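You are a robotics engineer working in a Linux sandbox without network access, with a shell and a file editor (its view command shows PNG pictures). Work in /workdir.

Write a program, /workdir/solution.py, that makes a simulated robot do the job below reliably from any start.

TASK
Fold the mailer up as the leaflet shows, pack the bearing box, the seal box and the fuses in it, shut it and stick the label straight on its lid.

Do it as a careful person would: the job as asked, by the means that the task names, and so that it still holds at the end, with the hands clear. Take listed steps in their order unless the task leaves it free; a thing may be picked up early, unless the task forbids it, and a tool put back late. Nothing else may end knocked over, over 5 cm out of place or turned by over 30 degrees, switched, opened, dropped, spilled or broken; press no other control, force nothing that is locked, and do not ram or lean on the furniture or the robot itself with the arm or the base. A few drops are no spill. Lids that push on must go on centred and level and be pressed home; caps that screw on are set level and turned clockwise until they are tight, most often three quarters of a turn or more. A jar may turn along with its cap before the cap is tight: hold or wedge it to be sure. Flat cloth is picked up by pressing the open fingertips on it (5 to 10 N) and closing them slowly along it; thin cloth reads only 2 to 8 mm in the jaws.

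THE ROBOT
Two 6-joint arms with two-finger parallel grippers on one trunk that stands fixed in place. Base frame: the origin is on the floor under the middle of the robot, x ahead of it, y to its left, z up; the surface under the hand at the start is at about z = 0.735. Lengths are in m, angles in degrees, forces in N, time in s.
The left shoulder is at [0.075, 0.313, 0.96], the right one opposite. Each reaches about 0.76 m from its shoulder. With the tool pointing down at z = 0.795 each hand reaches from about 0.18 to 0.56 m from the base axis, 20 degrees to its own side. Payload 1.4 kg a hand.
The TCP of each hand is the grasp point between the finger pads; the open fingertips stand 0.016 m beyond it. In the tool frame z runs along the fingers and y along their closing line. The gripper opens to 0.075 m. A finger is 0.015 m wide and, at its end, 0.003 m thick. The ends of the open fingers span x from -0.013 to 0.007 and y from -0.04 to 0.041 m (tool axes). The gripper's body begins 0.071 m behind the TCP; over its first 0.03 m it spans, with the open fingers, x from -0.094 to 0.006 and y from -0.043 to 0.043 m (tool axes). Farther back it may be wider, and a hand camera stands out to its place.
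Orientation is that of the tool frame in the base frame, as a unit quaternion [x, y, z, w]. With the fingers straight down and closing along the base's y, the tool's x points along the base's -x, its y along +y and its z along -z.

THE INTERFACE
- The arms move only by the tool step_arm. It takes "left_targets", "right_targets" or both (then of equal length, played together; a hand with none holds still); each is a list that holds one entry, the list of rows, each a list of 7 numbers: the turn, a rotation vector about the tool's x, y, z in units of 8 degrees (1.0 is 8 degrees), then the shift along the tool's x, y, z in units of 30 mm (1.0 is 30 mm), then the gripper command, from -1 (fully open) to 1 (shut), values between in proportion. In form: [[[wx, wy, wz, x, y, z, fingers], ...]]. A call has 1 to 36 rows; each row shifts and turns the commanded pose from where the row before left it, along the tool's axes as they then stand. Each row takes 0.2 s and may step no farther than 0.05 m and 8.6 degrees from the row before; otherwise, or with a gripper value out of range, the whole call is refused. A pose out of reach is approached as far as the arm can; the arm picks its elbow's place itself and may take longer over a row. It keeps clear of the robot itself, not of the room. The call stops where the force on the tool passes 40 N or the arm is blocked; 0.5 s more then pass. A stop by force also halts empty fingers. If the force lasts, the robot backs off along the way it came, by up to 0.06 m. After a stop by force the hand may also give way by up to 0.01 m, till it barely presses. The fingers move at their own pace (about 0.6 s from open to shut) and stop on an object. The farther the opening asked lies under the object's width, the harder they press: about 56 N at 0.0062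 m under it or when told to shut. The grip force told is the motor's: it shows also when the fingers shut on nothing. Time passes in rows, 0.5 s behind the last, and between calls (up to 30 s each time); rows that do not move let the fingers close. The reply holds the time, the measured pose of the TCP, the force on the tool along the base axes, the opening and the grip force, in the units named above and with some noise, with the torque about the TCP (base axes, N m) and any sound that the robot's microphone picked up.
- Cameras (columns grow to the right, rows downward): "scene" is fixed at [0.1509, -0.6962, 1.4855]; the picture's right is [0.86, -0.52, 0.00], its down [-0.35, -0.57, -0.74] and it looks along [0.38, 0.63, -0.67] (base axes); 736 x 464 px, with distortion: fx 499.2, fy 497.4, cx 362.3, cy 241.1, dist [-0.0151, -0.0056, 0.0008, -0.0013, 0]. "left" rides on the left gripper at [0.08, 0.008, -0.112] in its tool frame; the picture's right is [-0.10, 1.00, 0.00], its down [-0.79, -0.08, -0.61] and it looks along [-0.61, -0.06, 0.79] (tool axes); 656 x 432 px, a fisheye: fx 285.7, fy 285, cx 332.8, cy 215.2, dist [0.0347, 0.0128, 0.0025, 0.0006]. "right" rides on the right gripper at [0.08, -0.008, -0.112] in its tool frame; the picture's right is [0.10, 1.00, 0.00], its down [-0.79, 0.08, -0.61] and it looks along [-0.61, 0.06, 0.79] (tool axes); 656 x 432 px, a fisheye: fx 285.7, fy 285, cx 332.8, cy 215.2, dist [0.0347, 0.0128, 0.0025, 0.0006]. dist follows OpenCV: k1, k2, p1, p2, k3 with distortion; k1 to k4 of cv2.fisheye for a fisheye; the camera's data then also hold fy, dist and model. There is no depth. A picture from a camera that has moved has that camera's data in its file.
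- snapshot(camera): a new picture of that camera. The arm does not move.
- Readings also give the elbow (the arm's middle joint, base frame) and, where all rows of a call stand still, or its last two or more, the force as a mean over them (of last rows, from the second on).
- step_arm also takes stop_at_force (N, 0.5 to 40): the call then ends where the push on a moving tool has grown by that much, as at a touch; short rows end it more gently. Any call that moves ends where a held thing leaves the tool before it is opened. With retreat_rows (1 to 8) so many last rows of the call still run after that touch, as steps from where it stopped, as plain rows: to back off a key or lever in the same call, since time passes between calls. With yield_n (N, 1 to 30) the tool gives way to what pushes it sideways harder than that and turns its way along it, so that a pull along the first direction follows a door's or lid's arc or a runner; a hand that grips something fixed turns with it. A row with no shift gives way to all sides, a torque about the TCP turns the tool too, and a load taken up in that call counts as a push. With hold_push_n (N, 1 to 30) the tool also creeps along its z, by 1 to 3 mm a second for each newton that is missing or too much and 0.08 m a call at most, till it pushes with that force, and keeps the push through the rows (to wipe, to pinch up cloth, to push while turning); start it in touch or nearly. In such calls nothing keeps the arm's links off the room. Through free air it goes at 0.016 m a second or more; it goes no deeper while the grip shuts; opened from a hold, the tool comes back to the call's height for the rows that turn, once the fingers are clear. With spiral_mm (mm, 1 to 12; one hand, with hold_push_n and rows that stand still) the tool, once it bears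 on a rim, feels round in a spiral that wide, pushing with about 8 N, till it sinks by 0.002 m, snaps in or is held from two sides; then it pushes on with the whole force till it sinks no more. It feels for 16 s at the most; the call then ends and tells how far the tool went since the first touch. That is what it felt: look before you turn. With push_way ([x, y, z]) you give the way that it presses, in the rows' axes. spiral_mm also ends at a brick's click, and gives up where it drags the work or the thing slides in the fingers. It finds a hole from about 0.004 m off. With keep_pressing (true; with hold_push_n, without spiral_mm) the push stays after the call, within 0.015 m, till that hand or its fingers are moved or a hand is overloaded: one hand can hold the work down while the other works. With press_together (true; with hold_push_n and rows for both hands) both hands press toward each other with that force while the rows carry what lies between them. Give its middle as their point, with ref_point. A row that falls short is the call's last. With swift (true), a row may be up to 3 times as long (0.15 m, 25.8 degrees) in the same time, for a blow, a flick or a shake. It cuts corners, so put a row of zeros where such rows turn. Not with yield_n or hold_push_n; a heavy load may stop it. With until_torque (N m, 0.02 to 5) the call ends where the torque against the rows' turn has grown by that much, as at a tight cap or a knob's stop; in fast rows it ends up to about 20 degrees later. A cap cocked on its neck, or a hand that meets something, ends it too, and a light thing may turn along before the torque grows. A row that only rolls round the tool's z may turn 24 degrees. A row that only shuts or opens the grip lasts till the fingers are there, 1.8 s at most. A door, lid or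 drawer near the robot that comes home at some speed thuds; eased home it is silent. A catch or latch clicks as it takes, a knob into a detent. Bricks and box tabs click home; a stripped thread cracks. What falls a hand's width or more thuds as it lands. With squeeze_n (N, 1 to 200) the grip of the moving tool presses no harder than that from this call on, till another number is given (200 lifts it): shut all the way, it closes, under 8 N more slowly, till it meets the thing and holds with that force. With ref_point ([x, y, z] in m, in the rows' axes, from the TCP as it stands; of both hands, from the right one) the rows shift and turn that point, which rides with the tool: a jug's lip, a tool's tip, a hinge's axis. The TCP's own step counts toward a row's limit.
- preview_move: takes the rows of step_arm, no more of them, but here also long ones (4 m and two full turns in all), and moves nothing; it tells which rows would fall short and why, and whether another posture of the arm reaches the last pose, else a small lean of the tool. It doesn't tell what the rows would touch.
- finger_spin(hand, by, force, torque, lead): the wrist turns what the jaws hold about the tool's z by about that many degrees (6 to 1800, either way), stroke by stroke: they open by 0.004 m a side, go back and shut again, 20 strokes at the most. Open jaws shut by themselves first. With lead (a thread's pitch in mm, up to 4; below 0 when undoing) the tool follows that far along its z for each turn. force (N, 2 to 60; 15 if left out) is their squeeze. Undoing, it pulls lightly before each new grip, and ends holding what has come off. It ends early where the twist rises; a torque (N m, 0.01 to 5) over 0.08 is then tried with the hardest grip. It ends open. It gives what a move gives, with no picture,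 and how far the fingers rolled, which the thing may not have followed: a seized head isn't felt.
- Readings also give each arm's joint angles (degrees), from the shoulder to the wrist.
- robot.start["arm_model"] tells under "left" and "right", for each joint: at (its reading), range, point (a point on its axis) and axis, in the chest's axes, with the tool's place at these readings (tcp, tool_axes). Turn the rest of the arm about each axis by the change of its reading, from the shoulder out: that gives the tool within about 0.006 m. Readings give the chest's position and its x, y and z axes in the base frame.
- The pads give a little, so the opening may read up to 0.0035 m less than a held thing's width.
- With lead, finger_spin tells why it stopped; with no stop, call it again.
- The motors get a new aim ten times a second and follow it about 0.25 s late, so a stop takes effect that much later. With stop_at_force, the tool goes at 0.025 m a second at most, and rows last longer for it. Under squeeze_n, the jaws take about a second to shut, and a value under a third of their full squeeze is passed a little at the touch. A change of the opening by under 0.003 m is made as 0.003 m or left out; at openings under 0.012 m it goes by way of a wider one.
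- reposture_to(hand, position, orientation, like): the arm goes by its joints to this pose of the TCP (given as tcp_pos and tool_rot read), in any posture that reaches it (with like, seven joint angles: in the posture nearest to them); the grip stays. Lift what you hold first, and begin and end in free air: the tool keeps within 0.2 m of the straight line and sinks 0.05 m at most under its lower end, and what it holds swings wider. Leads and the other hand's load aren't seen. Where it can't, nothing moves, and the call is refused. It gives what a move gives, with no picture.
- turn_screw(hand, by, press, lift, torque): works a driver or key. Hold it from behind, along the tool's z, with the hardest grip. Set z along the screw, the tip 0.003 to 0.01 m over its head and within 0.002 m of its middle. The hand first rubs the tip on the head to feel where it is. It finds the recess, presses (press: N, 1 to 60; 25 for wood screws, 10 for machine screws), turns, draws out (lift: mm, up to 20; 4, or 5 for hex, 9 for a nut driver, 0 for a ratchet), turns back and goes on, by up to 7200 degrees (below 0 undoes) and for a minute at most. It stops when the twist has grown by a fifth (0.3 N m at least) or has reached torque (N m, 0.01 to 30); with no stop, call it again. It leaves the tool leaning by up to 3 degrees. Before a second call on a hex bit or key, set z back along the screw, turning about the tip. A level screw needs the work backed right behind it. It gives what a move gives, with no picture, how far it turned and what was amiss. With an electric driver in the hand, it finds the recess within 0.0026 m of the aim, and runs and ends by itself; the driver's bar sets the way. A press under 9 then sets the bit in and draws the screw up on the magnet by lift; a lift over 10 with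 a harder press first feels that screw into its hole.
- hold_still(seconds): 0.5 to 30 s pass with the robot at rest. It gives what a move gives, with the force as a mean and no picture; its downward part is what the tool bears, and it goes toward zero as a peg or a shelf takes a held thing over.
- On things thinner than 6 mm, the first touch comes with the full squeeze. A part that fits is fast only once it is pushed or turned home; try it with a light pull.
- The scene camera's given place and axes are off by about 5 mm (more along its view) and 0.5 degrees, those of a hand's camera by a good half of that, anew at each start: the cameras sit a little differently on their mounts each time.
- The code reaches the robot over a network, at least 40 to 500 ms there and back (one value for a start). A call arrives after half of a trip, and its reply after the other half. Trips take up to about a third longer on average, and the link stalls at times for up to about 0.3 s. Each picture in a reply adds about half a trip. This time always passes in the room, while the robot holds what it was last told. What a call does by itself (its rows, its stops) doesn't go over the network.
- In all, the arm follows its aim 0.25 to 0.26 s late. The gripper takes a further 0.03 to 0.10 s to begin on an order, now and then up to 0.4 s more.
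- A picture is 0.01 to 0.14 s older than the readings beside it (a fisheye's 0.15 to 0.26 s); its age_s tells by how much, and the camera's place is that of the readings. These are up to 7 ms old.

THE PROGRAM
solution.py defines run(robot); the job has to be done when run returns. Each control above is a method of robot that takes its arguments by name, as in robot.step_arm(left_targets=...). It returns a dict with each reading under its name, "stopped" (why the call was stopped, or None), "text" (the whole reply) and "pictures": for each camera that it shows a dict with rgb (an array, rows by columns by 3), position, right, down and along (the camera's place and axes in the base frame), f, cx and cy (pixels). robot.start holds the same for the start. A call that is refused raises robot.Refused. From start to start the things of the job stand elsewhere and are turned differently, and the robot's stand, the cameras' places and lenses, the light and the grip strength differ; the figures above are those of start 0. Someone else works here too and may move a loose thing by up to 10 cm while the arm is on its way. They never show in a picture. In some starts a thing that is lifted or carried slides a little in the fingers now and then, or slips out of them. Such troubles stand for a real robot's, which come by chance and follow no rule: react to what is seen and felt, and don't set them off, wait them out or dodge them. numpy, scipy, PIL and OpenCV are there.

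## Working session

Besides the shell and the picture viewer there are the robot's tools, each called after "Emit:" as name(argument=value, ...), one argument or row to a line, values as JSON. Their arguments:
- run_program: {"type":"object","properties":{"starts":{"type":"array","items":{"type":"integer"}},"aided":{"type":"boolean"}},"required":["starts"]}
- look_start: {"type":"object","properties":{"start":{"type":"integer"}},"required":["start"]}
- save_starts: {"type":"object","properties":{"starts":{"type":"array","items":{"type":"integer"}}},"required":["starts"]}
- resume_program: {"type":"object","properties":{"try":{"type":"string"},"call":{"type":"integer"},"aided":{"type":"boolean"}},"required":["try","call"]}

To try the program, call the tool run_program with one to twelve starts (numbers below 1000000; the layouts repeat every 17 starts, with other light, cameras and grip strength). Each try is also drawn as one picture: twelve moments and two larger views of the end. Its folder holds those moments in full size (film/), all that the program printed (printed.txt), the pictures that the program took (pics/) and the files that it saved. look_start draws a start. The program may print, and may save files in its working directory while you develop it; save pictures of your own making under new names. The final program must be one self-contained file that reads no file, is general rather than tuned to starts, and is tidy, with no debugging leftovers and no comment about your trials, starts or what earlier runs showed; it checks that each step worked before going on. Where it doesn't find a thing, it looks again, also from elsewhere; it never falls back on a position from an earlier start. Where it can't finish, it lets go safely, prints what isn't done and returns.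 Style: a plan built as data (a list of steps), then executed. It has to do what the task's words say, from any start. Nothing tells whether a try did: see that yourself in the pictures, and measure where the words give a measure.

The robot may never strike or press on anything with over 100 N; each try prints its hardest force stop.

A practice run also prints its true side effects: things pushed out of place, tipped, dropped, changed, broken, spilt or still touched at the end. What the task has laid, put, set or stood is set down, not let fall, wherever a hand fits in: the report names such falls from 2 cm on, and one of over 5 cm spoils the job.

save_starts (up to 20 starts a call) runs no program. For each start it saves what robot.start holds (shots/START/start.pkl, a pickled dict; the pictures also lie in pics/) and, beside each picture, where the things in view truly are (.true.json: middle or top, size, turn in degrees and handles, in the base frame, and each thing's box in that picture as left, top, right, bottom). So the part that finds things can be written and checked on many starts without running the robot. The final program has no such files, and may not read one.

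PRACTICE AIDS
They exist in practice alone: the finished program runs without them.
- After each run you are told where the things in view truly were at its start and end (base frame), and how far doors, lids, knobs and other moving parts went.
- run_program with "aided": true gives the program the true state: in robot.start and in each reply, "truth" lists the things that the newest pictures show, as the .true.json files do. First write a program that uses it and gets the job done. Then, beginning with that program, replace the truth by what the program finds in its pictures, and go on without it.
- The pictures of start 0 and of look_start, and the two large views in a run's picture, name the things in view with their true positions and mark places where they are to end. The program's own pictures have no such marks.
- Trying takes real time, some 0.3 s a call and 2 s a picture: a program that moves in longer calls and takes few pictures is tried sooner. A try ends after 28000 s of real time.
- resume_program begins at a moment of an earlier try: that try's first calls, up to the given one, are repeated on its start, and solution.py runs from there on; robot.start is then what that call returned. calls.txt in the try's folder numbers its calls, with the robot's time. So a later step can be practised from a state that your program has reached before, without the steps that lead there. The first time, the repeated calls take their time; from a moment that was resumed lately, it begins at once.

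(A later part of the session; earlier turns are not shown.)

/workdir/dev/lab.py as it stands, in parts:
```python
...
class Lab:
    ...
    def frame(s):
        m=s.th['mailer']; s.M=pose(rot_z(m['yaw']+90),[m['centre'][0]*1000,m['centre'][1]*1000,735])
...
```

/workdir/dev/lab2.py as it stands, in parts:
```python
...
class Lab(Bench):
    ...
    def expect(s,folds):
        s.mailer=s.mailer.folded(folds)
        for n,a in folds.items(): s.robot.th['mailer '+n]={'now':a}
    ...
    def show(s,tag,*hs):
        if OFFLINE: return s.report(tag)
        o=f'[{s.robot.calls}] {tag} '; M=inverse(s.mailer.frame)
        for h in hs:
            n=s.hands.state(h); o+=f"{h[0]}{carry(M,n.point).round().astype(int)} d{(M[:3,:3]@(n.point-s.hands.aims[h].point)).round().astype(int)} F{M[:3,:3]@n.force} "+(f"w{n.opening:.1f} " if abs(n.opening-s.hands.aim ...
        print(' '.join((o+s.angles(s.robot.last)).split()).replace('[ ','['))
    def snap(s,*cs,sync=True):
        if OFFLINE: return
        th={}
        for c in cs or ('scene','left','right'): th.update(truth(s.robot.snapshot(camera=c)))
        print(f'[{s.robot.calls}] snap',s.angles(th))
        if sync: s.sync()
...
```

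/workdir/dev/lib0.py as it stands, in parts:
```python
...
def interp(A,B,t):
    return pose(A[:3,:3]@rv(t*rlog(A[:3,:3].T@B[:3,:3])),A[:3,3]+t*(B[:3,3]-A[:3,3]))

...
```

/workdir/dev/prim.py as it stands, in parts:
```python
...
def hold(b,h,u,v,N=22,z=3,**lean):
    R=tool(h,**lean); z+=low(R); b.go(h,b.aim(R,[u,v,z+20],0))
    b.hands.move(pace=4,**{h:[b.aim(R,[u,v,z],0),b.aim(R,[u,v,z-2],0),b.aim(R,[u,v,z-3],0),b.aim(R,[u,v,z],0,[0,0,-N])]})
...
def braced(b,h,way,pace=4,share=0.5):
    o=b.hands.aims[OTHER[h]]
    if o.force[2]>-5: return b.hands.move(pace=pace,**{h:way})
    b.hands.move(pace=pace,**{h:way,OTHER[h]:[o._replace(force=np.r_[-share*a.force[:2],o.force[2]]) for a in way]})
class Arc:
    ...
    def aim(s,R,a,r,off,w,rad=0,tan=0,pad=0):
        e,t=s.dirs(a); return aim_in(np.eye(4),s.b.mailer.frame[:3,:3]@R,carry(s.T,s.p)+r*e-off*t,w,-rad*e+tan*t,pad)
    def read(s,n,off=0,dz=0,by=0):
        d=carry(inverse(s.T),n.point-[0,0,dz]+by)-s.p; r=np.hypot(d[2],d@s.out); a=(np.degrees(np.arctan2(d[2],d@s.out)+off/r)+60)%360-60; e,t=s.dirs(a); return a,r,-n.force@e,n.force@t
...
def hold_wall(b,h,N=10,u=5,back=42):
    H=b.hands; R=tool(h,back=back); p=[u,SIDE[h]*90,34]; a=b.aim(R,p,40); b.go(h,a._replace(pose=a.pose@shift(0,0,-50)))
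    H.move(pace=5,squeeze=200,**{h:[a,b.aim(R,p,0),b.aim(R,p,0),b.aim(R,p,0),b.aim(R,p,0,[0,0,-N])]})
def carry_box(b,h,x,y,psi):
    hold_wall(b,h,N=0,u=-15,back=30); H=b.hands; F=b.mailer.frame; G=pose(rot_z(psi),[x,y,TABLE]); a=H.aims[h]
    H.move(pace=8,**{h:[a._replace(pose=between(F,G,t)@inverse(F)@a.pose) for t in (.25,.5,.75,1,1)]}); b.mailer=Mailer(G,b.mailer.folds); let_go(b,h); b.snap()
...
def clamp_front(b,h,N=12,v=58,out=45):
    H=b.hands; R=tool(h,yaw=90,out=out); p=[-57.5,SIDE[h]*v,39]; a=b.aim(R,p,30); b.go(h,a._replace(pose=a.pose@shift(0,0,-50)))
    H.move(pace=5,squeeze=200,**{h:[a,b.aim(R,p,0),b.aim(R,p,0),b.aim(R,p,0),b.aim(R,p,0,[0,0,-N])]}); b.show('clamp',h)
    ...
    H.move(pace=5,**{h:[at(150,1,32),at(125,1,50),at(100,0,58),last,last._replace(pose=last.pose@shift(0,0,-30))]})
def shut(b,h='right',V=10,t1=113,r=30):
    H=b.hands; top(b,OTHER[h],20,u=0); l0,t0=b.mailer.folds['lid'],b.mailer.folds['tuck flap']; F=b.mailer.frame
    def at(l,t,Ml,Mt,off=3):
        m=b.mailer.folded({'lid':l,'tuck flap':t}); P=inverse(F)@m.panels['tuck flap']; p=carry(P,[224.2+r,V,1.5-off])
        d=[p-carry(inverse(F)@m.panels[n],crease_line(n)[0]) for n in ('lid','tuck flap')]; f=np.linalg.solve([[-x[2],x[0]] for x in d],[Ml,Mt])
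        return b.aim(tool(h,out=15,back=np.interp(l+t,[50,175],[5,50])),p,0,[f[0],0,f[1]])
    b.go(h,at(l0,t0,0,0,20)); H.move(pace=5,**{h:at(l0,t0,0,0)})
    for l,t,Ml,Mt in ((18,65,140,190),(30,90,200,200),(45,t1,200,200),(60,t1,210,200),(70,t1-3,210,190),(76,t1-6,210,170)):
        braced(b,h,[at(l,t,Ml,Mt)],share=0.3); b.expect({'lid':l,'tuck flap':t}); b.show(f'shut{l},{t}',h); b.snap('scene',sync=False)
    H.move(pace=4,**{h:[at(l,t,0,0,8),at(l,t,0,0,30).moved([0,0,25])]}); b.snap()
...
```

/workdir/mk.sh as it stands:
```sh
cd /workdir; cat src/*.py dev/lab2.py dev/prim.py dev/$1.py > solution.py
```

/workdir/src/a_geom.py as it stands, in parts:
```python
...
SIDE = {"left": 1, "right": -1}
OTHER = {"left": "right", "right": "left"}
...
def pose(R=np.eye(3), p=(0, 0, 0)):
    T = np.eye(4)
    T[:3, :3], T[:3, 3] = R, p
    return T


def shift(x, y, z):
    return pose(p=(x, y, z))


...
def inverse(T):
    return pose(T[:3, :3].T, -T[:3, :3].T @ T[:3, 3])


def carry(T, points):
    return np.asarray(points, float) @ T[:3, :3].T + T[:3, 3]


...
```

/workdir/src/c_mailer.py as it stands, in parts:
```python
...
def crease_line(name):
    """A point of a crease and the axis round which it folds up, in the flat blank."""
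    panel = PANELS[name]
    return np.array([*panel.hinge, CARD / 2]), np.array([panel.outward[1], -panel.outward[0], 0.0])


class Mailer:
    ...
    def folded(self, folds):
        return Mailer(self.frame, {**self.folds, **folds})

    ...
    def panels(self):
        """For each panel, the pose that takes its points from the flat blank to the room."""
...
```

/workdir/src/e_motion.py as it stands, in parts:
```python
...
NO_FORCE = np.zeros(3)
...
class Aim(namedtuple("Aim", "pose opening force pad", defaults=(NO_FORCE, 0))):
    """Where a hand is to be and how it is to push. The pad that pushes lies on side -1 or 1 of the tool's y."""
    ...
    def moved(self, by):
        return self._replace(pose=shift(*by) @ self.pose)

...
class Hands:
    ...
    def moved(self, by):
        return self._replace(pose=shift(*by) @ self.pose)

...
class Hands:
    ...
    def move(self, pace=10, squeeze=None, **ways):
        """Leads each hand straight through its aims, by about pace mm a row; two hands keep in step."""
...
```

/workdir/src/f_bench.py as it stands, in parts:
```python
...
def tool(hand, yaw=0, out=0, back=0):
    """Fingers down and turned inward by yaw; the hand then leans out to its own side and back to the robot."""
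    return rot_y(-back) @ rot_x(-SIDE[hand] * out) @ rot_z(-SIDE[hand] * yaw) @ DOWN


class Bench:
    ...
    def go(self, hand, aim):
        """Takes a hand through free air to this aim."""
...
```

```bash
cd /workdir && cat src/e_motion.py src/f_bench.py dev/e9.py dev/dry.py dev/util.py dev/env.py
```

```text
# ---------------------------------------------------------------- moving the hands

NO_FORCE = np.zeros(3)


class Trouble(Exception):
    """A step did not go as it should."""


class Aim(namedtuple("Aim", "pose opening force pad", defaults=(NO_FORCE, 0))):
    """Where a hand is to be and how it is to push. The pad that pushes lies on side -1 or 1 of the tool's y."""

    @property
    def point(self):
        return carry(self.pose, [0, self.pad * self.opening / 2, 0])

    def moved(self, by):
        return self._replace(pose=shift(*by) @ self.pose)

    def toward(self, goal, t):
        return Aim(between(self.pose, goal.pose, t), *(a + t * (b - a) for a, b in zip(self[1:], goal[1:])))


def aim_in(frame, R, point, opening, force=NO_FORCE, pad=0):
    return Aim(frame @ pose(R, point) @ shift(0, -pad * opening / 2, 0), opening, frame[:3, :3] @ force, pad)


class Hands:
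    """Moves the fingertips to true places. The joints are soft, so a push is made by aiming beyond the place."""

    def __init__(self, robot):
        self.robot = robot
        self.reply = robot.start
        self.arms = {hand: Arm(robot.start, hand) for hand in HANDS}
        self.command, self.angles, self.led, self.aims = {}, {}, {}, {}
        self.heading = {hand: np.zeros(6) for hand in HANDS}
        for hand in HANDS:
            self.take_readings(hand)

    def read_pose(self, hand):
        R = Rotation.from_quat(self.reply[hand + "_tool_rot"]).as_matrix()
        return pose(R, 1000 * np.array(self.reply[hand + "_tcp_pos"])) @ TIP

    def read_angles(self, hand):
        return self.arms[hand].read_angles(self.read_pose(hand), np.radians(self.reply[hand + "_joint angles"])[JOINTS])

    def opening(self, hand):
        return 1000 * self.reply[hand + "_grip_width"]

    def take_readings(self, hand):
        self.command[hand], self.angles[hand] = self.read_pose(hand), self.read_angles(hand)
        opening = self.aims[hand].opening if hand in self.aims else self.opening(hand)
        self.aims[hand] = Aim(self.arms[hand].true_pose(self.angles[hand]), opening)

    def state(self, hand):
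        """Where the hand truly is and how it pushes."""
        arm, q, aim = self.arms[hand], self.read_angles(hand), self.aims[hand]
        torque = JOINT_STIFFNESS * (arm.read_angles(self.command[hand], q) - q - JOINT_LAG * self.heading[hand])
        weight = 1 / (JOINT_STIFFNESS * JOINT_LAG)
        force = np.linalg.lstsq(self.levers(hand, q, aim) * weight[:, None], torque * weight, rcond=None)[0]
        return Aim(arm.true_pose(q - self.give(hand, torque)), self.opening(hand), force, aim.pad)

    def levers(self, hand, q, aim):
        T, joint_axes, points = self.arms[hand].chain(q)
        return cross(joint_axes, aim._replace(pose=T).point - points)

    def give(self, hand, torque):
        """How far the links stay behind their motors."""
        return LOAD_FLEX * torque + JOINT_BACKLASH * np.clip(self.heading[hand] + torque / 400, -1, 1)

    def lead(self, hand, q, aim):
        """The pose to command for this aim. A push is eased where the arm would count as blocked."""
        arm, torque = self.arms[hand], self.levers(hand, q, aim) @ aim.force
        for share in 0.96 ** np.arange(40):
            self.led[hand] = (q + JOINT_LAG * self.heading[hand] + share * torque / JOINT_STIFFNESS
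                              + self.give(hand, share * torque))
            command = arm.chain(self.led[hand])[0]
            distance, angle = apart(command, arm.chain(q)[0])
            if distance < min(24 + 4.9 * share * np.linalg.norm(aim.force), 135) and angle < 24:
                break
        return command

    def row(self, hand, q, aim):
        self.heading[hand] = np.clip(self.heading[hand] + (q - self.angles[hand]) / np.radians(0.1), -1, 1)
        command = self.lead(hand, q, aim)
        step = TIP @ inverse(self.command[hand]) @ command @ inverse(TIP)
        turn, slide = np.degrees(rotvec(step[:3, :3])), step[:3, 3]
        share = 1 / max(1, np.linalg.norm(turn) / 8.4, np.linalg.norm(slide) / 48)
        self.command[hand] = self.command[hand] @ inverse(TIP) @ nudge(share * np.r_[np.radians(turn), slide]) @ TIP
        self.angles[hand], self.aims[hand] = q, aim
        return np.r_[share * turn / 8, share * slide / 30, np.clip(1 - 2 * aim.opening / FULL_OPENING, -1, 1)].tolist()

    def play(self, tracks, **options):
        """Runs lists of (joint angles, aim), one entry for each row. It goes on where card slips off the pads."""
        total, done = max(map(len, tracks.values())), 0
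        while done < total:
            count = min(36, total - done)
            rows = {hand + "_targets": [[self.row(hand, *track[min(done + i, len(track) - 1)]) for i in range(count)]]
                    for hand, track in tracks.items()}
            self.reply = self.robot.step_arm(**rows, **options)
            stopped, kept = self.reply["stopped"], {hand: [(self.angles[hand], self.aims[hand])] for hand in HANDS}
            for hand in HANDS:
                if stopped or hand + " hand out of reach" in self.reply["text"]:
                    self.take_readings(hand)
            if stopped and "left the tool" in stopped:
                row = re.search(r"row (\d+)", stopped)
                count = int(row[1]) if row else count
                total, tracks = max(total, done + count + 3), {**kept, **tracks}
            elif stopped or "out of reach" in self.reply["text"]:
                raise Trouble(stopped or "a place was out of reach")
            done += count

    def moved(self, by):
        return self._replace(pose=shift(*by) @ self.pose)

    def toward(self, goal, t):
        return Aim(between(self.pose, goal.pose, t), *(a + t * (b - a) for a, b in zip(self[1:], goal[1:])))


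def aim_in(frame, R, point, opening, force=NO_FORCE, pad=0):
    return Aim(frame @ pose(R, point) @ shift(0, -pad * opening / 2, 0), opening, frame[:3, :3] @ force, pad)


class Hands:
    """Moves the fingertips to true places. The joints are soft, so a push is made by aiming beyond the place."""

    def __init__(self, robot):
        self.robot = robot
        self.reply = robot.start
        self.arms = {hand: Arm(robot.start, hand) for hand in HANDS}
        self.command, self.angles, self.led, self.aims = {}, {}, {}, {}
        self.heading = {hand: np.zeros(6) for hand in HANDS}
        for hand in HANDS:
            self.take_readings(hand)

    def read_pose(self, hand):
        R = Rotation.from_quat(self.reply[hand + "_tool_rot"]).as_matrix()
        return pose(R, 1000 * np.array(self.reply[hand + "_tcp_pos"])) @ TIP

    def read_angles(self, hand):
        return self.arms[hand].read_angles(self.read_pose(hand), np.radians(self.reply[hand + "_joint angles"])[JOINTS])

    def opening(self, hand):
        return 1000 * self.reply[hand + "_grip_width"]

    def take_readings(self, hand):
        self.command[hand], self.angles[hand] = self.read_pose(hand), self.read_angles(hand)
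        opening = self.aims[hand].opening if hand in self.aims else self.opening(hand)
        self.aims[hand] = Aim(self.arms[hand].true_pose(self.angles[hand]), opening)

    def state(self, hand):
        """Where the hand truly is and how it pushes."""
        arm, q, aim = self.arms[hand], self.read_angles(hand), self.aims[hand]
        torque = JOINT_STIFFNESS * (arm.read_angles(self.command[hand], q) - q - JOINT_LAG * self.heading[hand])
        weight = 1 / (JOINT_STIFFNESS * JOINT_LAG)
        force = np.linalg.lstsq(self.levers(hand, q, aim) * weight[:, None], torque * weight, rcond=None)[0]
        return Aim(arm.true_pose(q - self.give(hand, torque)), self.opening(hand), force, aim.pad)

    def levers(self, hand, q, aim):
        T, joint_axes, points = self.arms[hand].chain(q)
        return cross(joint_axes, aim._replace(pose=T).point - points)

    def give(self, hand, torque):
        """How far the links stay behind their motors."""
        return LOAD_FLEX * torque + JOINT_BACKLASH * np.clip(self.heading[hand] + torque / 400, -1, 1)

    def lead(self, hand, q, aim):
        """The pose to command for this aim. A push is eased where the arm would count as blocked."""
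        arm, torque = self.arms[hand], self.levers(hand, q, aim) @ aim.force
        for share in 0.96 ** np.arange(40):
            self.led[hand] = (q + JOINT_LAG * self.heading[hand] + share * torque / JOINT_STIFFNESS
                              + self.give(hand, share * torque))
            command = arm.chain(self.led[hand])[0]
            distance, angle = apart(command, arm.chain(q)[0])
            if distance < min(24 + 4.9 * share * np.linalg.norm(aim.force), 135) and angle < 24:
                break
        return command

    def row(self, hand, q, aim):
        self.heading[hand] = np.clip(self.heading[hand] + (q - self.angles[hand]) / np.radians(0.1), -1, 1)
        command = self.lead(hand, q, aim)
        step = TIP @ inverse(self.command[hand]) @ command @ inverse(TIP)
        turn, slide = np.degrees(rotvec(step[:3, :3])), step[:3, 3]
        share = 1 / max(1, np.linalg.norm(turn) / 8.4, np.linalg.norm(slide) / 48)
        self.command[hand] = self.command[hand] @ inverse(TIP) @ nudge(share * np.r_[np.radians(turn), slide]) @ TIP
        self.angles[hand], self.aims[hand] = q, aim
        return np.r_[share * turn / 8, share * slide / 30, np.clip(1 - 2 * aim.opening / FULL_OPENING, -1, 1)].tolist()

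    def play(self, tracks, **options):
        """Runs lists of (joint angles, aim), one entry for each row."""
        for first in range(0, max(map(len, tracks.values())), 36):
            count = min(36, max(map(len, tracks.values())) - first)
            rows = {hand + "_targets": [[self.row(hand, *track[min(first + i, len(track) - 1)]) for i in range(count)]]
                    for hand, track in tracks.items()}
            self.reply = self.robot.step_arm(**rows, **options)
            if self.reply["stopped"] or "out of reach" in self.reply["text"]:
                for hand in HANDS:
                    if self.reply["stopped"] or hand + " hand out of reach" in self.reply["text"]:
                        self.take_readings(hand)
                raise Trouble(self.reply["stopped"] or "a place was out of reach")

    def move(self, pace=10, squeeze=None, **ways):
        """Leads each hand straight through its aims, by about pace mm a row; two hands keep in step."""
        ways = {hand: way if isinstance(way, list) else [way] for hand, way in ways.items()}
        tracks = {hand: [(self.angles[hand], self.aims[hand])] for hand in ways}
        for leg in range(max(map(len, ways.values()))):
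            ends = {hand: (tracks[hand][-1][1], way[min(leg, len(way) - 1)]) for hand, way in ways.items()}
            count = int(np.ceil(max(max(*np.divide(apart(a.pose, b.pose), (pace, min(pace, 6))), 0.5,
                                        np.linalg.norm(a.force - b.force) / 4, abs(a.opening - b.opening) / (1.5 * pace))
                                    for a, b in ends.values())))
            for hand, (begin, end) in ends.items():
                for i in range(1, count + 1):
                    aim = begin.toward(end, i / count)
                    q, miss = self.arms[hand].angles_for(aim.pose, tracks[hand][-1][0])
                    if miss > 8:
                        raise Trouble(f"the {hand} hand cannot reach its aim")
                    tracks[hand].append((q, aim))
        self.play({hand: track[1:] for hand, track in tracks.items()}, **({"squeeze_n": squeeze} if squeeze else {}))

    def swing(self, **routes):
        """Leads each hand by its joints along a route: (list of joint angles, aim at its end)."""
        tracks = {}
        for hand, (postures, goal) in routes.items():
            arm, tracks[hand] = self.arms[hand], []
            for a, b in zip([self.angles[hand], *postures], postures):
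                distance, angle = apart(arm.chain(a)[0], arm.chain(b)[0])
                count = int(np.ceil(max(distance / 36, angle / 7, np.degrees(np.abs(b - a).max()) / 7, 0.5)))
                shares = np.cumsum([0.5] + [1] * (count - 1) + [0.4, 0.1])
                tracks[hand] += [(a + (b - a) * share / shares[-1], goal) for share in shares]
        self.play(tracks)

    def grip(self, hand, opening, squeeze=None):
        self.move(squeeze=squeeze, **{hand: [self.aims[hand]._replace(opening=opening)] * 3})

    def wait(self, seconds):
        self.reply = self.robot.hold_still(seconds=seconds)


# ---------------------------------------------------------------- the bench

TABLE = 735.0
ROBOT_SOLIDS = {"table": block(shift(600, 0, TABLE - 50), 1200, 3000, 50),
                "platform": block(shift(0, 0, 845), 290, 820, 55),
                "column": block(shift(-40, 0, 890), 200, 260, 900)}


def tool(hand, yaw=0, out=0, back=0):
    """Fingers down and turned inward by yaw; the hand then leans out to its own side and back to the robot."""
    return rot_y(-back) @ rot_x(-SIDE[hand] * out) @ rot_z(-SIDE[hand] * yaw) @ DOWN


class Bench:
    """The hands and what is known of the things before them."""

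    def __init__(self, robot):
        self.robot = robot
        self.hands = Hands(robot)
        self.solids = dict(ROBOT_SOLIDS)
        self.mailer = None

    def obstacles(self):
        return Obstacles({**self.solids, **(self.mailer.solids() if self.mailer else {})})

    def balls(self, hand):
        return arm_balls(self.hands.arms[hand], self.hands.angles[hand], self.hands.aims[hand].opening)

    def posture(self, hand, T):
        return self.hands.arms[hand].angles_for(T, READY_POSTURE * [-SIDE[hand], 1, 1, 1, 1, 1])

    def go(self, hand, aim):
        """Takes a hand through free air to this aim."""
        hands = self.hands
        end, miss = self.posture(hand, aim.pose)
        opening = max(aim.opening, hands.aims[hand].opening)
        route = miss < 8 and find_route(hands.arms[hand], hands.angles[hand], end, opening,
                                        self.obstacles(), self.balls(OTHER[hand]))
        if not route:
            raise Trouble(f"the {hand} hand finds no way to its aim")
        hands.swing(**{hand: (route, aim)})

    def aim(self, R, point, opening, force=NO_FORCE, pad=0):
        return aim_in(self.mailer.frame, R, point, opening, force, pad)

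def front(b):
    H=b.hands; h='right'; o='left'; W='front wall'; V=-45
    pinch(b,h,W,V,58.2,tool(h,yaw=90),44); b.expect({W:20}); b.snap(h)
    Rof=lambda a:tool(h,yaw=90,out=np.interp(a,[30,90],[15,30]),back=np.interp(a,[40,100],[12,0]))
    H.move(**{h:b.aim(Rof(20),[-120,V,40],40,pad=np.sign(-Rof(0)[0,1]))})
    hold(b,o,u=12,v=40,out=25,back=-5,N=24)
    at,T=sweep(b,h,W,V,58.2,Rof,[20,35,60,90,120,140,155,155],T=5,w=40)
    b.snap('scene',sync=False); H.wait(4); b.show('waited',h,o)
    braced(b,h,[at(140,T*.7),at(120,T*.4),at(100,0),at(80,0),at(80,0).moved([0,0,30])],8); b.expect({W:92}); unhold(b,o); b.snap()
def back(b):
    H=b.hands; h='right'; o='left'; W='back wall'; s=SIDE[h]
    park(b,o)
    for k in range(3):
        if b.mailer.folds[W]<24: pinch(b,h,W,s*103,56,tool(h,yaw=90),50,S=18); b.expect({W:25}); b.snap(h,'scene')
    R=tool(o,yaw=90,out=25); p=np.array([0,-s*188,3+low(R)]); b.go(o,b.aim(R,p+20*UP,70)); H.move(pace=4,**{o:[b.aim(R,p,70),b.aim(R,p-3*UP,70),b.aim(R,p,70,[0,0,-24])]})
    A=Arc(b,W,s*131)
    def at(a,T,off=1.5):
        R=tool(h,yaw=np.interp(a,[25,90,150],[-50,0,45]),out=np.interp(a,[25,90,150],[58,55,45]),back=5); x=A.aim(R,a,128,off,0,0,T)
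        return x._replace(pose=x.pose@shift(-6,0,20)).moved(A.dirs(a)[1]*min(0,-20*x.pose[:3,2]@A.dirs(a)[1]))
    a0=b.mailer.folds[W]; b.go(h,at(a0,0,8).moved(-35*at(a0,0).pose[:3,2])); H.move(pace=6,**{h:at(a0,0,8)}); T=2; last=a0; out='back'
    for a in (45,65,90,115,135,150,150):
        braced(b,h,[at(x,T) for x in np.linspace(last,a,5)[1:]],7); last=a; n=H.state(h); d=n.point-H.aims[h].point; e,t=A.dirs(a)
        T=np.clip(n.force@t,1,6); out+=f' |{a}: t{d@t:.0f} r{d@e:.0f} v{d[1]:.0f} T{n.force@t:.1f} '+b.angles(b.robot.last)
    b.show(out,o); b.snap('scene',sync=False); H.wait(4)
    braced(b,h,[at(140,T*.8),at(130,T*.6),at(120,T*.4),at(110,T*.2),at(100,0),at(90,0),at(78,0),at(78,0).moved([0,s*40,20])],10); b.expect({W:90}); unhold(b,o); b.snap()
def exp(b):
    front(b); back(b); b.hands.wait(30); b.snap(); b.show('end')
# dry run of an experiment: reach and clearances.  usage: dry.py eN [x y psi]
exec(open('/workdir/dev/env.py').read()); exec(open('/workdir/dev/lab2.py').read()); exec(open('/workdir/dev/prim.py').read()); OFFLINE=True
exec(open(f'/workdir/dev/{sys.argv[1]}.py').read())
class Fake:
    Refused=Exception
    def __init__(s):
        s.start,th=load(0)
        P=[float(x) for x in sys.argv[2:5]] or globals().get('AT')
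        if P: th['mailer'].update(centre=[P[0]/1000,P[1]/1000,.736],yaw=P[2]-90)
        s.start['truth']=[th['mailer']]
b=Lab(Fake(),globals().get('FOLDS',{})); H=b.hands; worst={}; rows=[0]
def play(tracks,**o):
    n=max(map(len,tracks.values())); rows[0]+=n+4
    for i in range(n):
        for h,t in tracks.items(): H.row(h,*t[min(i,len(t)-1)])
        O=b.obstacles(); B={h:b.balls(h) for h in HANDS}
        def note(k,g): worst[k]=min(worst.get(k,1e9),g)
        note('arms',ball_gap(B['left'],B['right'])-15)
        C={h:arm_balls(H.arms[h],H.led.get(h,H.angles[h]),H.aims[h].opening) for h in HANDS}
        note('cmd',min(ball_gap(C['left'],C['right']),ball_gap(C['left'],B['right']),ball_gap(B['left'],C['right']))-15)
        for h in HANDS:
            note(h[0]+':cmdbody',O.gaps(C[h])[1:3].min())
            a=H.arms[h]; q=H.angles[h]; far=B[h][np.linalg.norm(B[h][:,:3]-B[h][0,:3],axis=1).clip(None,np.linalg.norm(B[h][:,:3]-B[h][len(FINGER_BALLS),:3],axis=1))>25]
            for k,g in zip(O.names,O.gaps(far)): note(h[0]+':'+(short(k) if k in PANELS else k),g)
            lo=a.limits[:,0].copy(); lo[2]=np.radians(18); m=np.degrees(np.minimum(q-lo,a.limits[:,1]-q)); note(f'{h[0]}:J{m.argmin()+1}',m.min())
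H.play=play; H.state=lambda h:H.aims[h]; H.wait=lambda t:None; H.opening=lambda h:H.aims[h].opening
def report(tag): print(tag,' '.join(f'{k}={g:.0f}' for k,g in worst.items() if g<10)); worst.clear()
b.report=report
try: exp(b)
except Trouble as e:
    import traceback; print('TROUBLE',e,[f.lineno for f in traceback.extract_tb(e.__traceback__)]); report('end')
print('time',rows[0]/5)
import json,pickle,numpy as np,cv2
def load(i):
    d=pickle.load(open(f'/workdir/shots/{i}/start.pkl','rb'))
    th={}
    for c in ['scene','right','left']:
        for t in json.load(open(f'/workdir/shots/{i}/pics/000_{c}.true.json'))['things']: th[t['name']]=t
    return d,th
def loadpic(path):
    p=json.load(open(path[:-4]+'.json'))
    for k in ('position','right','down','along','dist'): p[k]=np.array(p[k],float)
    p['rgb']=cv2.imread(path)[:,:,::-1].copy()
    return p
def project(p,P):
    R=np.array([p['right'],p['down'],p['along']])
    c=(np.asarray(P)-p['position'])@R.T
    d=p['dist']
    if p['model']=='fisheye':
        r=np.hypot(c[...,0],c[...,1]); t=np.arctan2(r,c[...,2]); t2=t*t
        s=t*(1+t2*(d[0]+t2*(d[1]+t2*(d[2]+t2*d[3]))))/np.maximum(r,1e-9)
        x,y=c[...,0]*s,c[...,1]*s
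    else:
        x,y=c[...,0]/c[...,2],c[...,1]/c[...,2]; r2=x*x+y*y
        k=1+r2*(d[0]+r2*(d[1]+r2*d[4]))
        x,y=x*k+2*d[2]*x*y+d[3]*(r2+2*x*x),y*k+d[2]*(r2+2*y*y)+2*d[3]*x*y
    return np.stack([p['f']*x+p['cx'],p['fy']*y+p['cy']],-1)
def rect(p,c,psi,z,ur,vr,res):
    u=np.arange(ur[1],ur[0],-res); v=np.arange(vr[1],vr[0],-res)
    U,V=np.meshgrid(u,v,indexing='ij'); cs,sn=np.cos(psi),np.sin(psi)
    P=np.stack([c[0]+cs*U-sn*V,c[1]+sn*U+cs*V,np.full_like(U,z)],-1)
    m=project(p,P).astype(np.float32)
    return cv2.remap(p['rgb'],m[...,0],m[...,1],cv2.INTER_CUBIC)
import glob
from scipy.spatial.transform import Rotation as Rot
def runpics(run):
    L=pickle.load(open(f'/workdir/runs/{run}/log.pkl','rb'))
    files=[f for f in sorted(glob.glob(f'/workdir/runs/{run}/pics/*.png'),key=lambda f:int(f.split('/')[-1].split('_')[0])) if not f.split('/')[-1].startswith('000')]
    k=0; out=[]; last=None; prev=None
    for l in L:
        if 'snap' in l: out.append((l['snap'],files[k],last,prev,l)); k+=1
        else: prev=last; last=l
    return out
import sys,pickle,glob,json
sys.path.insert(0,'/workdir/dev')
from util import load,loadpic,runpics
for f in sorted(glob.glob('/workdir/src/*.py')): exec(compile(open(f).read(),f,'exec'))
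np.set_printoptions(precision=2,suppress=True,linewidth=180)
def truth(r): return {t['name']:t for t in r.get('truth',[])}
def readpose(l,h): return pose(Rotation.from_quat(l[h+'_tool_rot']).as_matrix(),1000*np.array(l[h+'_tcp_pos']))@TIP
```

```bash
cd /workdir && python3 - <<'EOF'
s=open('src/e_motion.py').read()
a=s.index("            done += count\n")+len("            done += count\n")
b=s.index("    def move(self, pace=10")
s=s[:a]+"\n"+s[b:]
open('src/e_motion.py','w').write(s)
p=open('dev/prim.py').read()
p=p[:p.index("def shut(")]
p=p.replace("hold_wall(b,h,N=0,u=-15,back=30); H=b.hands; F=b.mailer.frame; G=pose","clamp_front(b,h,N=0,v=40,out=35); H=b.hands; F=b.mailer.frame; G=pose")
p+='''def backstop(b,h): hold(b,h,u=66,v=SIDE[h]*35,z=0,out=50,back=0,N=14)
def shut(b,h='right',V=20,r=34):
    H=b.hands; backstop(b,OTHER[h]); l0,t0=b.mailer.folds['lid'],b.mailer.folds['tuck flap']; F=b.mailer.frame
    def at(l,t,Ml,Mt,off=3):
        m=b.mailer.folded({'lid':l,'tuck flap':t}); P=inverse(F)@m.panels['tuck flap']; p=carry(P,[224.2+r,V,1.5-off])
        d=[p-carry(inverse(F)@m.panels[n],crease_line(n)[0]) for n in ('lid','tuck flap')]; f=np.linalg.solve([[-x[2],x[0]] for x in d],[Ml,Mt])
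        return b.aim(tool(h,yaw=90,out=15,back=np.interp(l+t,[50,175],[0,50])),p,0,[f[0],0,f[1]])
    b.go(h,at(l0,t0,0,0,20)); H.move(pace=5,**{h:at(l0,t0,0,0)})
    for l,t,Ml,Mt in ((3,65,160,100),(5,90,250,190),(20,110,250,200),(40,113,190,200),(58,113,180,200),(68,110,180,190),(74,107,180,170)):
        braced(b,h,[at(l,t,Ml,Mt)],share=0.3); b.expect({'lid':l,'tuck flap':t}); b.show(f'shut{l},{t}',h); b.snap('scene',sync=False)
    H.move(pace=4,**{h:[at(l,t,0,0,8),at(l,t,0,0,30).moved([0,0,25])]}); b.snap()
def tuck(b,h='right',top=84,lid=-2):
    H=b.hands; G=inverse(b.mailer.folded({'back wall':90,'lid':0,'tuck flap':0}).panels['tuck flap'])@b.mailer.frame@pose(tool(h,yaw=90,out=20),[56.5,-20,169.2+24])
    def at(t,l,w,up=0,F=NO_FORCE): return Aim(b.mailer.folded({'lid':l,'tuck flap':t}).panels['tuck flap']@G@shift(0,0,-up),w,b.mailer.frame[:3,:3]@F)
    l0=b.mailer.folds['lid']; b.go(h,at(0,l0,50,45)); H.move(pace=5,squeeze=200,**{h:[at(0,l0,50)]+[at(0,l0,0)]*3+[at(0,l0,0,F=[0,0,-6])]})
    H.move(pace=4,**{h:[at(t,lid,0,F=[2,0,-6]) for t in np.linspace(0,top,16)[1:]]}); b.show('tuck',h); b.snap('scene',sync=False)
    t,l=0.63*(top-10),0; H.move(pace=5,**{h:[at(t,l,0),at(t,l,30),at(t,l,30),at(t,l,30,50)]}); b.expect({'lid':l,'tuck flap':t})
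'''
open('dev/prim.py','w').write(p)
EOF
python3 dev/dry.py e17
```

```text
clamp r:fw=2
TROUBLE the right hand finds no way to its aim [29, 4, 168, 41]
end r:fw=2 r:rfe=4 r:row=2 r:rwt=-0 r:riw=1
time 17.2
```

```bash
cd /workdir && ls runs | tail -5; ls runs/042_start0 runs/042_start0/film; tail -c 2500 runs/042_start0/printed.txt; ls runs/042_start0/pics | tail -30
```

```text
038_start0
039_start0
040_start0
041_start0
042_start0
runs/042_start0:
calls.txt
film
film.png
log.pkl
pics
printed.txt
solution.py

runs/042_start0/film:
00_383s.png
01_427s.png
02_454s.png
03_510s.png
04_550s.png
05_574s.png
06_578s.png
07_600s.png
08_606s.png
09_610s.png
10_612s.png
11_615s.png
[3] snap bw=86 fw=90 lfe=90 liw=98 lwt=81 rbe=90 riw=99 rlw=83 row=90 rwt=80
   >> heard: click, click
[6] clamp l[-58 50 42] d[-1 0 3] F[0.3 -0.5 -12.5] w2.5 bw=89 lbe=90 llw=94 low=90
[8] slid r[50 -56 131] d[11 2 6] F[0.7 1.9 -1. ] l=-4 rlw=154
[9] flat r[55 -48 127] d[-3 -1 4] F[0.2 0.8 -0.9] w6.8 l=-1 rlw=172
[15] snap rlw=96
[18] tuck r[42 -22 182] d[1 -2 1] F[-0.3 -1. -3.2] w2.2 l=4 tf=61 M[2 0 4] 0 t3
[19] snap  M[2 0 4] 0 t3
[20] lid r[-6 -20 173] d[-2 0 0] F[1. 0.8 -4.9] w2.2 bw=91 l=21 tf=41 M[2 0 1] 0 t0
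[21] snap  M[2 0 1] 0 t0
[25] snap l=7 tf=30 M[2 1 1] 0 t0
[27] top l[-1 96 63] d[-1 6 0] F[0.3 -2.1 -21.4] M[0 0 9] 0 t5
[30] shut18,65 r[13 1 163] d[24 -9 -6] F[-1.4 -0.3 -1.9] l=24
[31] snap 
[32] shut30,90 r[-15 6 144] d[14 -4 4] F[0.5 -0.2 -3.7] l=42
[33] snap 
[34] shut45,113 r[-39 11 110] d[-2 1 1] F[4.7 -0.7 -3.9] l=66
[35] snap 
[36] shut60,113 r[-46 11 86] d[1 1 4] F[5.9 -0.2 -3.2] l=80
[37] snap 
[38] shut70,110 r[-42 9 72] d[9 -1 8] F[4.2 0. -2.1] l=87 M[6 4 1] 4 t0
[39] snap  M[6 4 1] 4 t0
[40] shut76,107 r[-41 9 69] d[11 -1 16] F[5.9 1.6 -4.8] l=89 tf=23 M[7 4 1] 5 t0
[41] snap  M[7 4 1] 5 t0
   >> right hand out of reach, approached as far as the arm can: row 9 (row 9: the arm would meet the robot's body; short by 0.003 m and 0.0 degrees)
TROUBLE a place was out of reach
[42] stop l[-3 94 63] d[-3 4 -1] F[-1.3 -1.4 -20.1] r[-67 13 76] d[0 0 0] F[1.4 0.9 -1.7] l=80 tf=25 M[7 4 2] 5 t0
[45] snap rfe=90 M[7 4 2] 5 t0
268_right.json
268_right.png
272_scene.json
272_scene.png
274_scene.json
274_scene.png
276_scene.json
276_scene.png
277_left.json
277_left.png
278_right.json
278_right.png
284_scene.json
284_scene.png
286_scene.json
286_scene.png
288_scene.json
288_scene.png
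290_scene.json
290_scene.png
292_scene.json
292_scene.png
294_scene.json
294_scene.png
296_scene.json
296_scene.png
297_left.json
297_left.png
298_right.json
298_right.png
```

View /workdir/tmp/leaf.png

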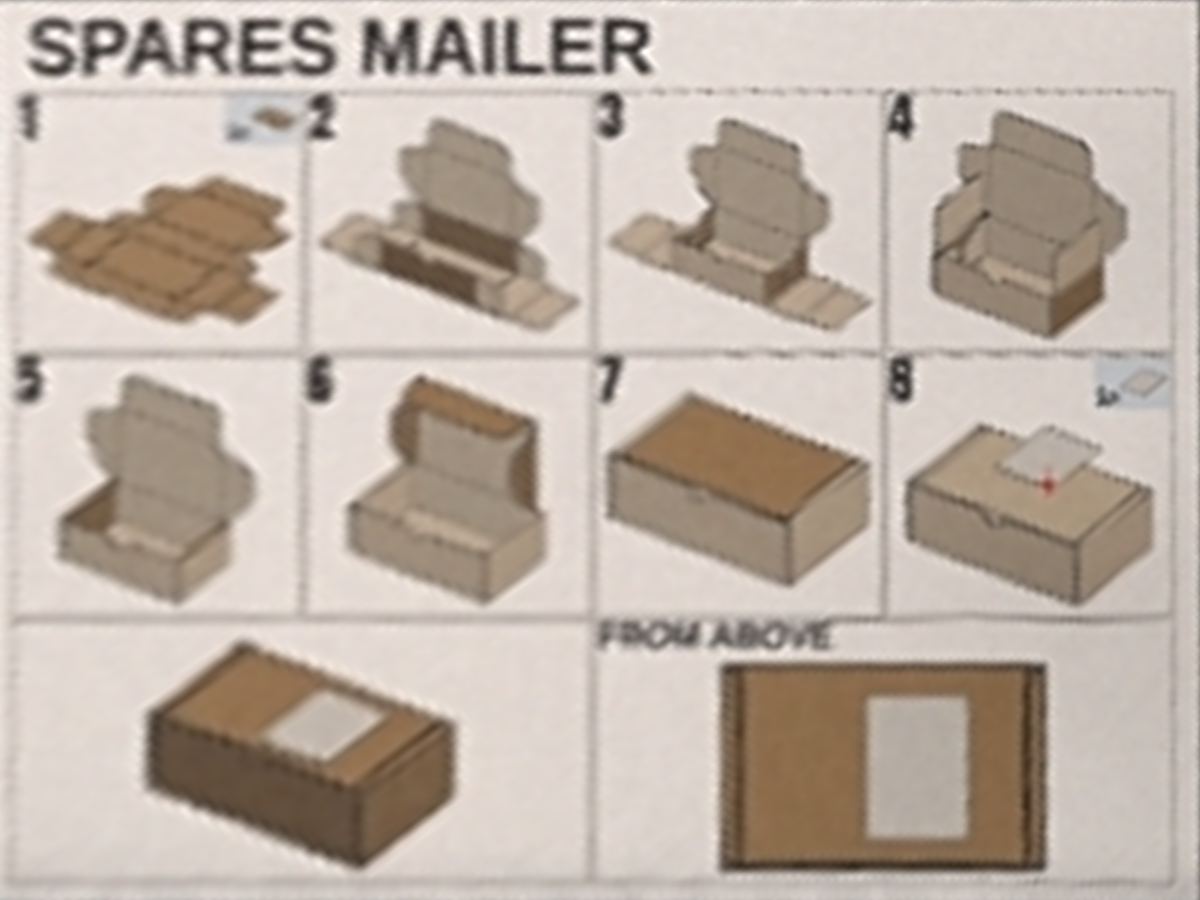

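```bash
cd /workdir && python3 - <<'EOF'
p=open('dev/prim.py').read()
p=p[:p.index("def tuck(")]
p+='''def tuck(b,h='right',top=84,lid=-2,out=20):
    H=b.hands; G=inverse(b.mailer.folded({'back wall':90,'lid':0,'tuck flap':0}).panels['tuck flap'])@b.mailer.frame@pose(tool(h,yaw=90,out=out),[56.5,-20,169.2+28])
    def P(t,l): return b.mailer.folded({'lid':l,'tuck flap':t}).panels['tuck flap']@G
    def at(t,l,w,up=0,F=NO_FORCE): return Aim(pose(P(max(t,20),l)[:3,:3],P(t,l)[:3,3])@shift(0,0,-up),w,b.mailer.frame[:3,:3]@F)
    l0=b.mailer.folds['lid']; b.go(h,at(0,l0,50,40)); H.move(pace=5,squeeze=200,**{h:[at(0,l0,50),at(10,l0,20),at(20,l0,0),at(20,l0,0),at(20,l0,0),at(20,l0,0,F=[0,0,-6])]})
    H.move(pace=4,**{h:[at(t,lid,0,F=[2,0,-6]) for t in np.linspace(20,top,14)[1:]]}); b.show('tuck',h); b.snap('scene',sync=False)
    t,l=0.63*(top-10),0; H.move(pace=5,**{h:[at(t,l,0),at(t,l,30),at(t,l,30),at(t,l,30,50)]}); b.expect({'lid':l,'tuck flap':t})
'''
open('dev/prim.py','w').write(p)
EOF
python3 dev/dry.py e17
```

```text
clamp r:fw=2
tuck r:fw=2 r:tf=1 r:rfe=4 r:row=2 r:rwt=-0 r:riw=1
TROUBLE the right hand finds no way to its aim [29, 4, 161, 41]
end l:table=10 l:bw=-0 l:l=-5 l:lbe=0 l:llw=-4 l:low=3 l:lwt=6 l:liw=7 l:J4=3
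time 46.8
```

```bash
cd /workdir && python3 - <<'EOF'
p=open('dev/prim.py').read()
p=p.replace("hold(b,h,u=66,v=SIDE[h]*35,z=0,out=50,back=0,N=14)","hold(b,h,u=66,v=SIDE[h]*50,z=0,yaw=8,out=52,back=0,N=14); b.show('stop',h)")
p=p.replace("back=np.interp(l+t,[50,175],[0,50])","back=np.interp(l+t,[45,175],[20,45])").replace("V=20,r=34","V=35,r=34")
open('dev/prim.py','w').write(p)
EOF
python3 dev/dry.py e17
```

```text
clamp r:fw=2
tuck r:fw=2 r:tf=1 r:rfe=4 r:row=2 r:rwt=-0 r:riw=1
stop l:bw=-1 l:l=-1 l:lbe=-1 l:llw=-0 l:low=2 l:lwt=6 l:liw=6
shut3,65 l:bw=-1 l:l=4 l:lbe=0 l:llw=3 l:low=2 l:lwt=6 l:liw=7 r:tf=4
shut5,90 l:bw=-1 l:l=4 l:lbe=0 l:llw=4 l:low=2 l:lwt=6 l:liw=7 r:tf=1
shut20,110 l:bw=-1 l:l=4 l:lbe=0 l:llw=4 l:low=2 l:lwt=6 l:liw=7 r:tf=8
shut40,113 l:bw=-1 l:l=3 l:lbe=0 l:llw=3 l:low=2 l:lwt=6 l:liw=7
shut58,113 l:bw=-1 l:l=2 l:lbe=0 l:llw=3 l:low=2 l:lwt=6 l:liw=7
shut68,110 l:bw=-1 l:l=1 l:lbe=0 l:llw=5 l:low=2 l:lwt=6 l:liw=7
shut74,107 l:bw=-1 l:l=1 l:lbe=0 l:llw=6 l:low=2 l:lwt=6 l:liw=7
time 72.4
```

```bash
cd /workdir && sed -i 's/hold(b,h,u=66,v=SIDE\[h\]\*50,z=0,yaw=8,out=52/hold(b,h,u=66,v=SIDE[h]*50,z=0,yaw=0,out=52/' dev/prim.py && sh mk.sh e17
```

```text
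(no output)
```

Emit:
resume_program(
  try="042_start0",
  call=217,
  aided=true,
)

```text
start 0: the program ran to its end; ended at 639 s after 45 calls; force stops 0; side effects: pk mailer lid is still touched; pk mailer flap is still touched; picture: runs/043_start0/film.png
truly, at the start (base frame, m): mailer middle [0.364, -0.08, 0.736], turned -92.0 degrees; bearing box middle [0.63, 0.273, 0.753], turned 65.0 degrees; mailer inside top [0.368, -0.08, 0.738], turned -92.0 degrees; seal box middle [0.562, 0.324, 0.758], turned 54.0 degrees; fuses middle [0.493, 0.375, 0.755], turned 64.0 degrees; label middle [0.409, -0.417, 0.81], turned -79.0 degrees; mailer front wall middle [0.279, -0.077, 0.736], turned to 0.0 degrees (shut 90.0, open 0.0); mailer right front ear middle [0.276, -0.192, 0.736], turned to -0.0 degrees (shut 90.0, open 0.0); mailer right outer wall middle [0.36, -0.202, 0.736], turned to -0.0 degrees (shut 90.0, open 0.0); mailer right wall top middle [0.358, -0.235, 0.736], turned to 0.0 degrees (shut 90.0, open 0.0); mailer back wall middle [0.449, -0.083, 0.736], turned to -0.0 degrees (shut 90.0, open 0.0); mailer right inner wall middle [0.357, -0.267, 0.736], turned to 0.0 degrees (shut 90.0, open 0.0); mailer right back ear middle [0.444, -0.198, 0.736], turned to 0.0 degrees (shut 90.0, open 0.0); mailer left front ear middle [0.283, 0.038, 0.736], turned to -0.0 degrees (shut 90.0, open 0.0); mailer left outer wall middle [0.368, 0.042, 0.736], turned to -0.0 degrees (shut 90.0, open 0.0); mailer left wall top middle [0.369, 0.075, 0.736], turned to 0.0 degrees (shut 90.0, open 0.0)
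truly, at the end (base frame, m): mailer middle [0.405, -0.063, 0.746], turned -88.0 degrees; bearing box middle [0.63, 0.273, 0.753], turned 65.0 degrees; seal box middle [0.562, 0.324, 0.758], turned 54.0 degrees; fuses middle [0.493, 0.375, 0.755], turned 64.0 degrees; label middle [0.409, -0.417, 0.81], turned -79.0 degrees; mailer tuck flap middle [0.317, -0.066, 0.806], turned to 28.2 degrees (shut 90.0, open 0.0); mailer back wall middle [0.455, -0.061, 0.785], turned to 90.9 degrees (shut 90.0, open 0.0); mailer front wall middle [0.345, -0.065, 0.765], turned to 90.0 degrees (shut 90.0, open 0.0); mailer lid middle [0.395, -0.063, 0.815], turned to 77.0 degrees (shut 90.0, open 0.0); mailer left lid wing middle [0.39, 0.017, 0.794], turned to 93.4 degrees (shut 90.0, open 0.0); mailer left inner wall middle [0.397, 0.023, 0.776], turned to 98.0 degrees (shut 90.0, open 0.0); mailer left wall top middle [0.392, 0.027, 0.804], turned to 81.2 degrees (shut 90.0, open 0.0); mailer left outer wall middle [0.397, 0.03, 0.775], turned to 89.6 degrees (shut 90.0, open 0.0); mailer right lid wing middle [0.396, -0.143, 0.794], turned to 95.3 degrees (shut 90.0, open 0.0); mailer right wall top middle [0.398, -0.154, 0.804], turned to 80.7 degrees (shut 90.0, open 0.0); mailer right front ear middle [0.373, -0.154, 0.768], turned to 89.5 degrees (shut 90.0, open 0.0)
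truly, parts that move: mailer front wall turns from 90 (shut) to 0 (open) degrees: 0 at the start, 0 to 90 on the way, 90 at the end; mailer right front ear turns from 90 (shut) to 0 (open) degrees: -0 at the start, -0 to 89.5 on the way, 89.5 at the end; mailer right outer wall turns from 90 (shut) to 0 (open) degrees: -0 at the start, -0 to 89.6 on the way, 89.6 at the end; mailer right wall top turns from 90 (shut) to 0 (open) degrees: 0 at the start, 0 to 80.7 on the way, 80.7 at the end; mailer back wall turns from 90 (shut) to 0 (open) degrees: -0 at the start, -0 to 91.3 on the way, 90.9 at the end; mailer right inner wall turns from 90 (shut) to 0 (open) degrees: 0 at the start, 0 to 98.9 on the way, 98.6 at the end; mailer right back ear turns from 90 (shut) to 0 (open) degrees: 0 at the start, 0 to 89.5 on the way, 89.5 at the end; mailer left front ear turns from 90 (shut) to 0 (open) degrees: -0 at the start, -0 to 89.5 on the way, 89.5 at the end
[3] snap bw=89 fw=90 llw=94 lwt=81 rbe=90 riw=99 rlw=96 row=90 rwt=80
[5] clamp r[-54 -39 44] d[4 1 5] F[0.1 1.1 -2.8] w2.5 liw=98 low=90 M[2 0 2] 0 t0
[10] snap lfe=90 M[-2  1  1] 0 t0
[13] tuck r[34 -21 172] d[0 -1 -1] F[1.1 -0.6 -5.5] w2.2 bw=91 l=10 tf=70 M[30 -1 1] -1 t0
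[14] snap  M[30 -1  1] -1 t0
[18] snap l=2 tf=34 M[16  0  1] -2 t0
[20] stop l[71 53 0] d[5 3 0] F[-0.2 -1.1 -13.7]
[23] shut3,65 r[17 34 186] d[0 -1 2] F[-1. -0.3 -1.7] l=11 tf=40
[24] snap 
[25] shut5,90 r[6 31 165] d[-3 -4 -3] F[-1.4 -0.5 -2.1] l=24
[26] snap tf=37
[27] shut20,110 r[-8 32 152] d[4 -3 11] F[1.8 0.5 -6.7] l=34 tf=34
[28] snap 
[29] shut40,113 r[-32 28 115] d[2 -7 2] F[3.2 0.6 -3.2] l=61 M[6 -2 1] 1 t0
[30] snap  M[ 6 -2  1] 1 t0
[31] shut58,113 r[-43 28 87] d[4 -7 4] F[3.7 0.6 -2. ] l=77 M[7 -2 2] 1 t0
[32] snap  M[ 7 -2  2] 1 t0
[33] shut68,110 r[-45 27 70] d[6 -8 6] F[3.1 0.6 -1.2] l=86 M[7 -3 2] 2 t1
[34] snap  M[ 7 -3  2] 2 t1
[35] shut74,107 r[-45 28 67] d[7 -7 13] F[5.9 1.8 -4.4] l=88 tf=28 M[7 -3 1] 2 t0
[36] snap  M[ 7 -3  1] 2 t0
[40] snap l=77 rfe=90 M[-9  6 11] 4 t10
[44] snap  M[ 0  0 11] 0 t10
```

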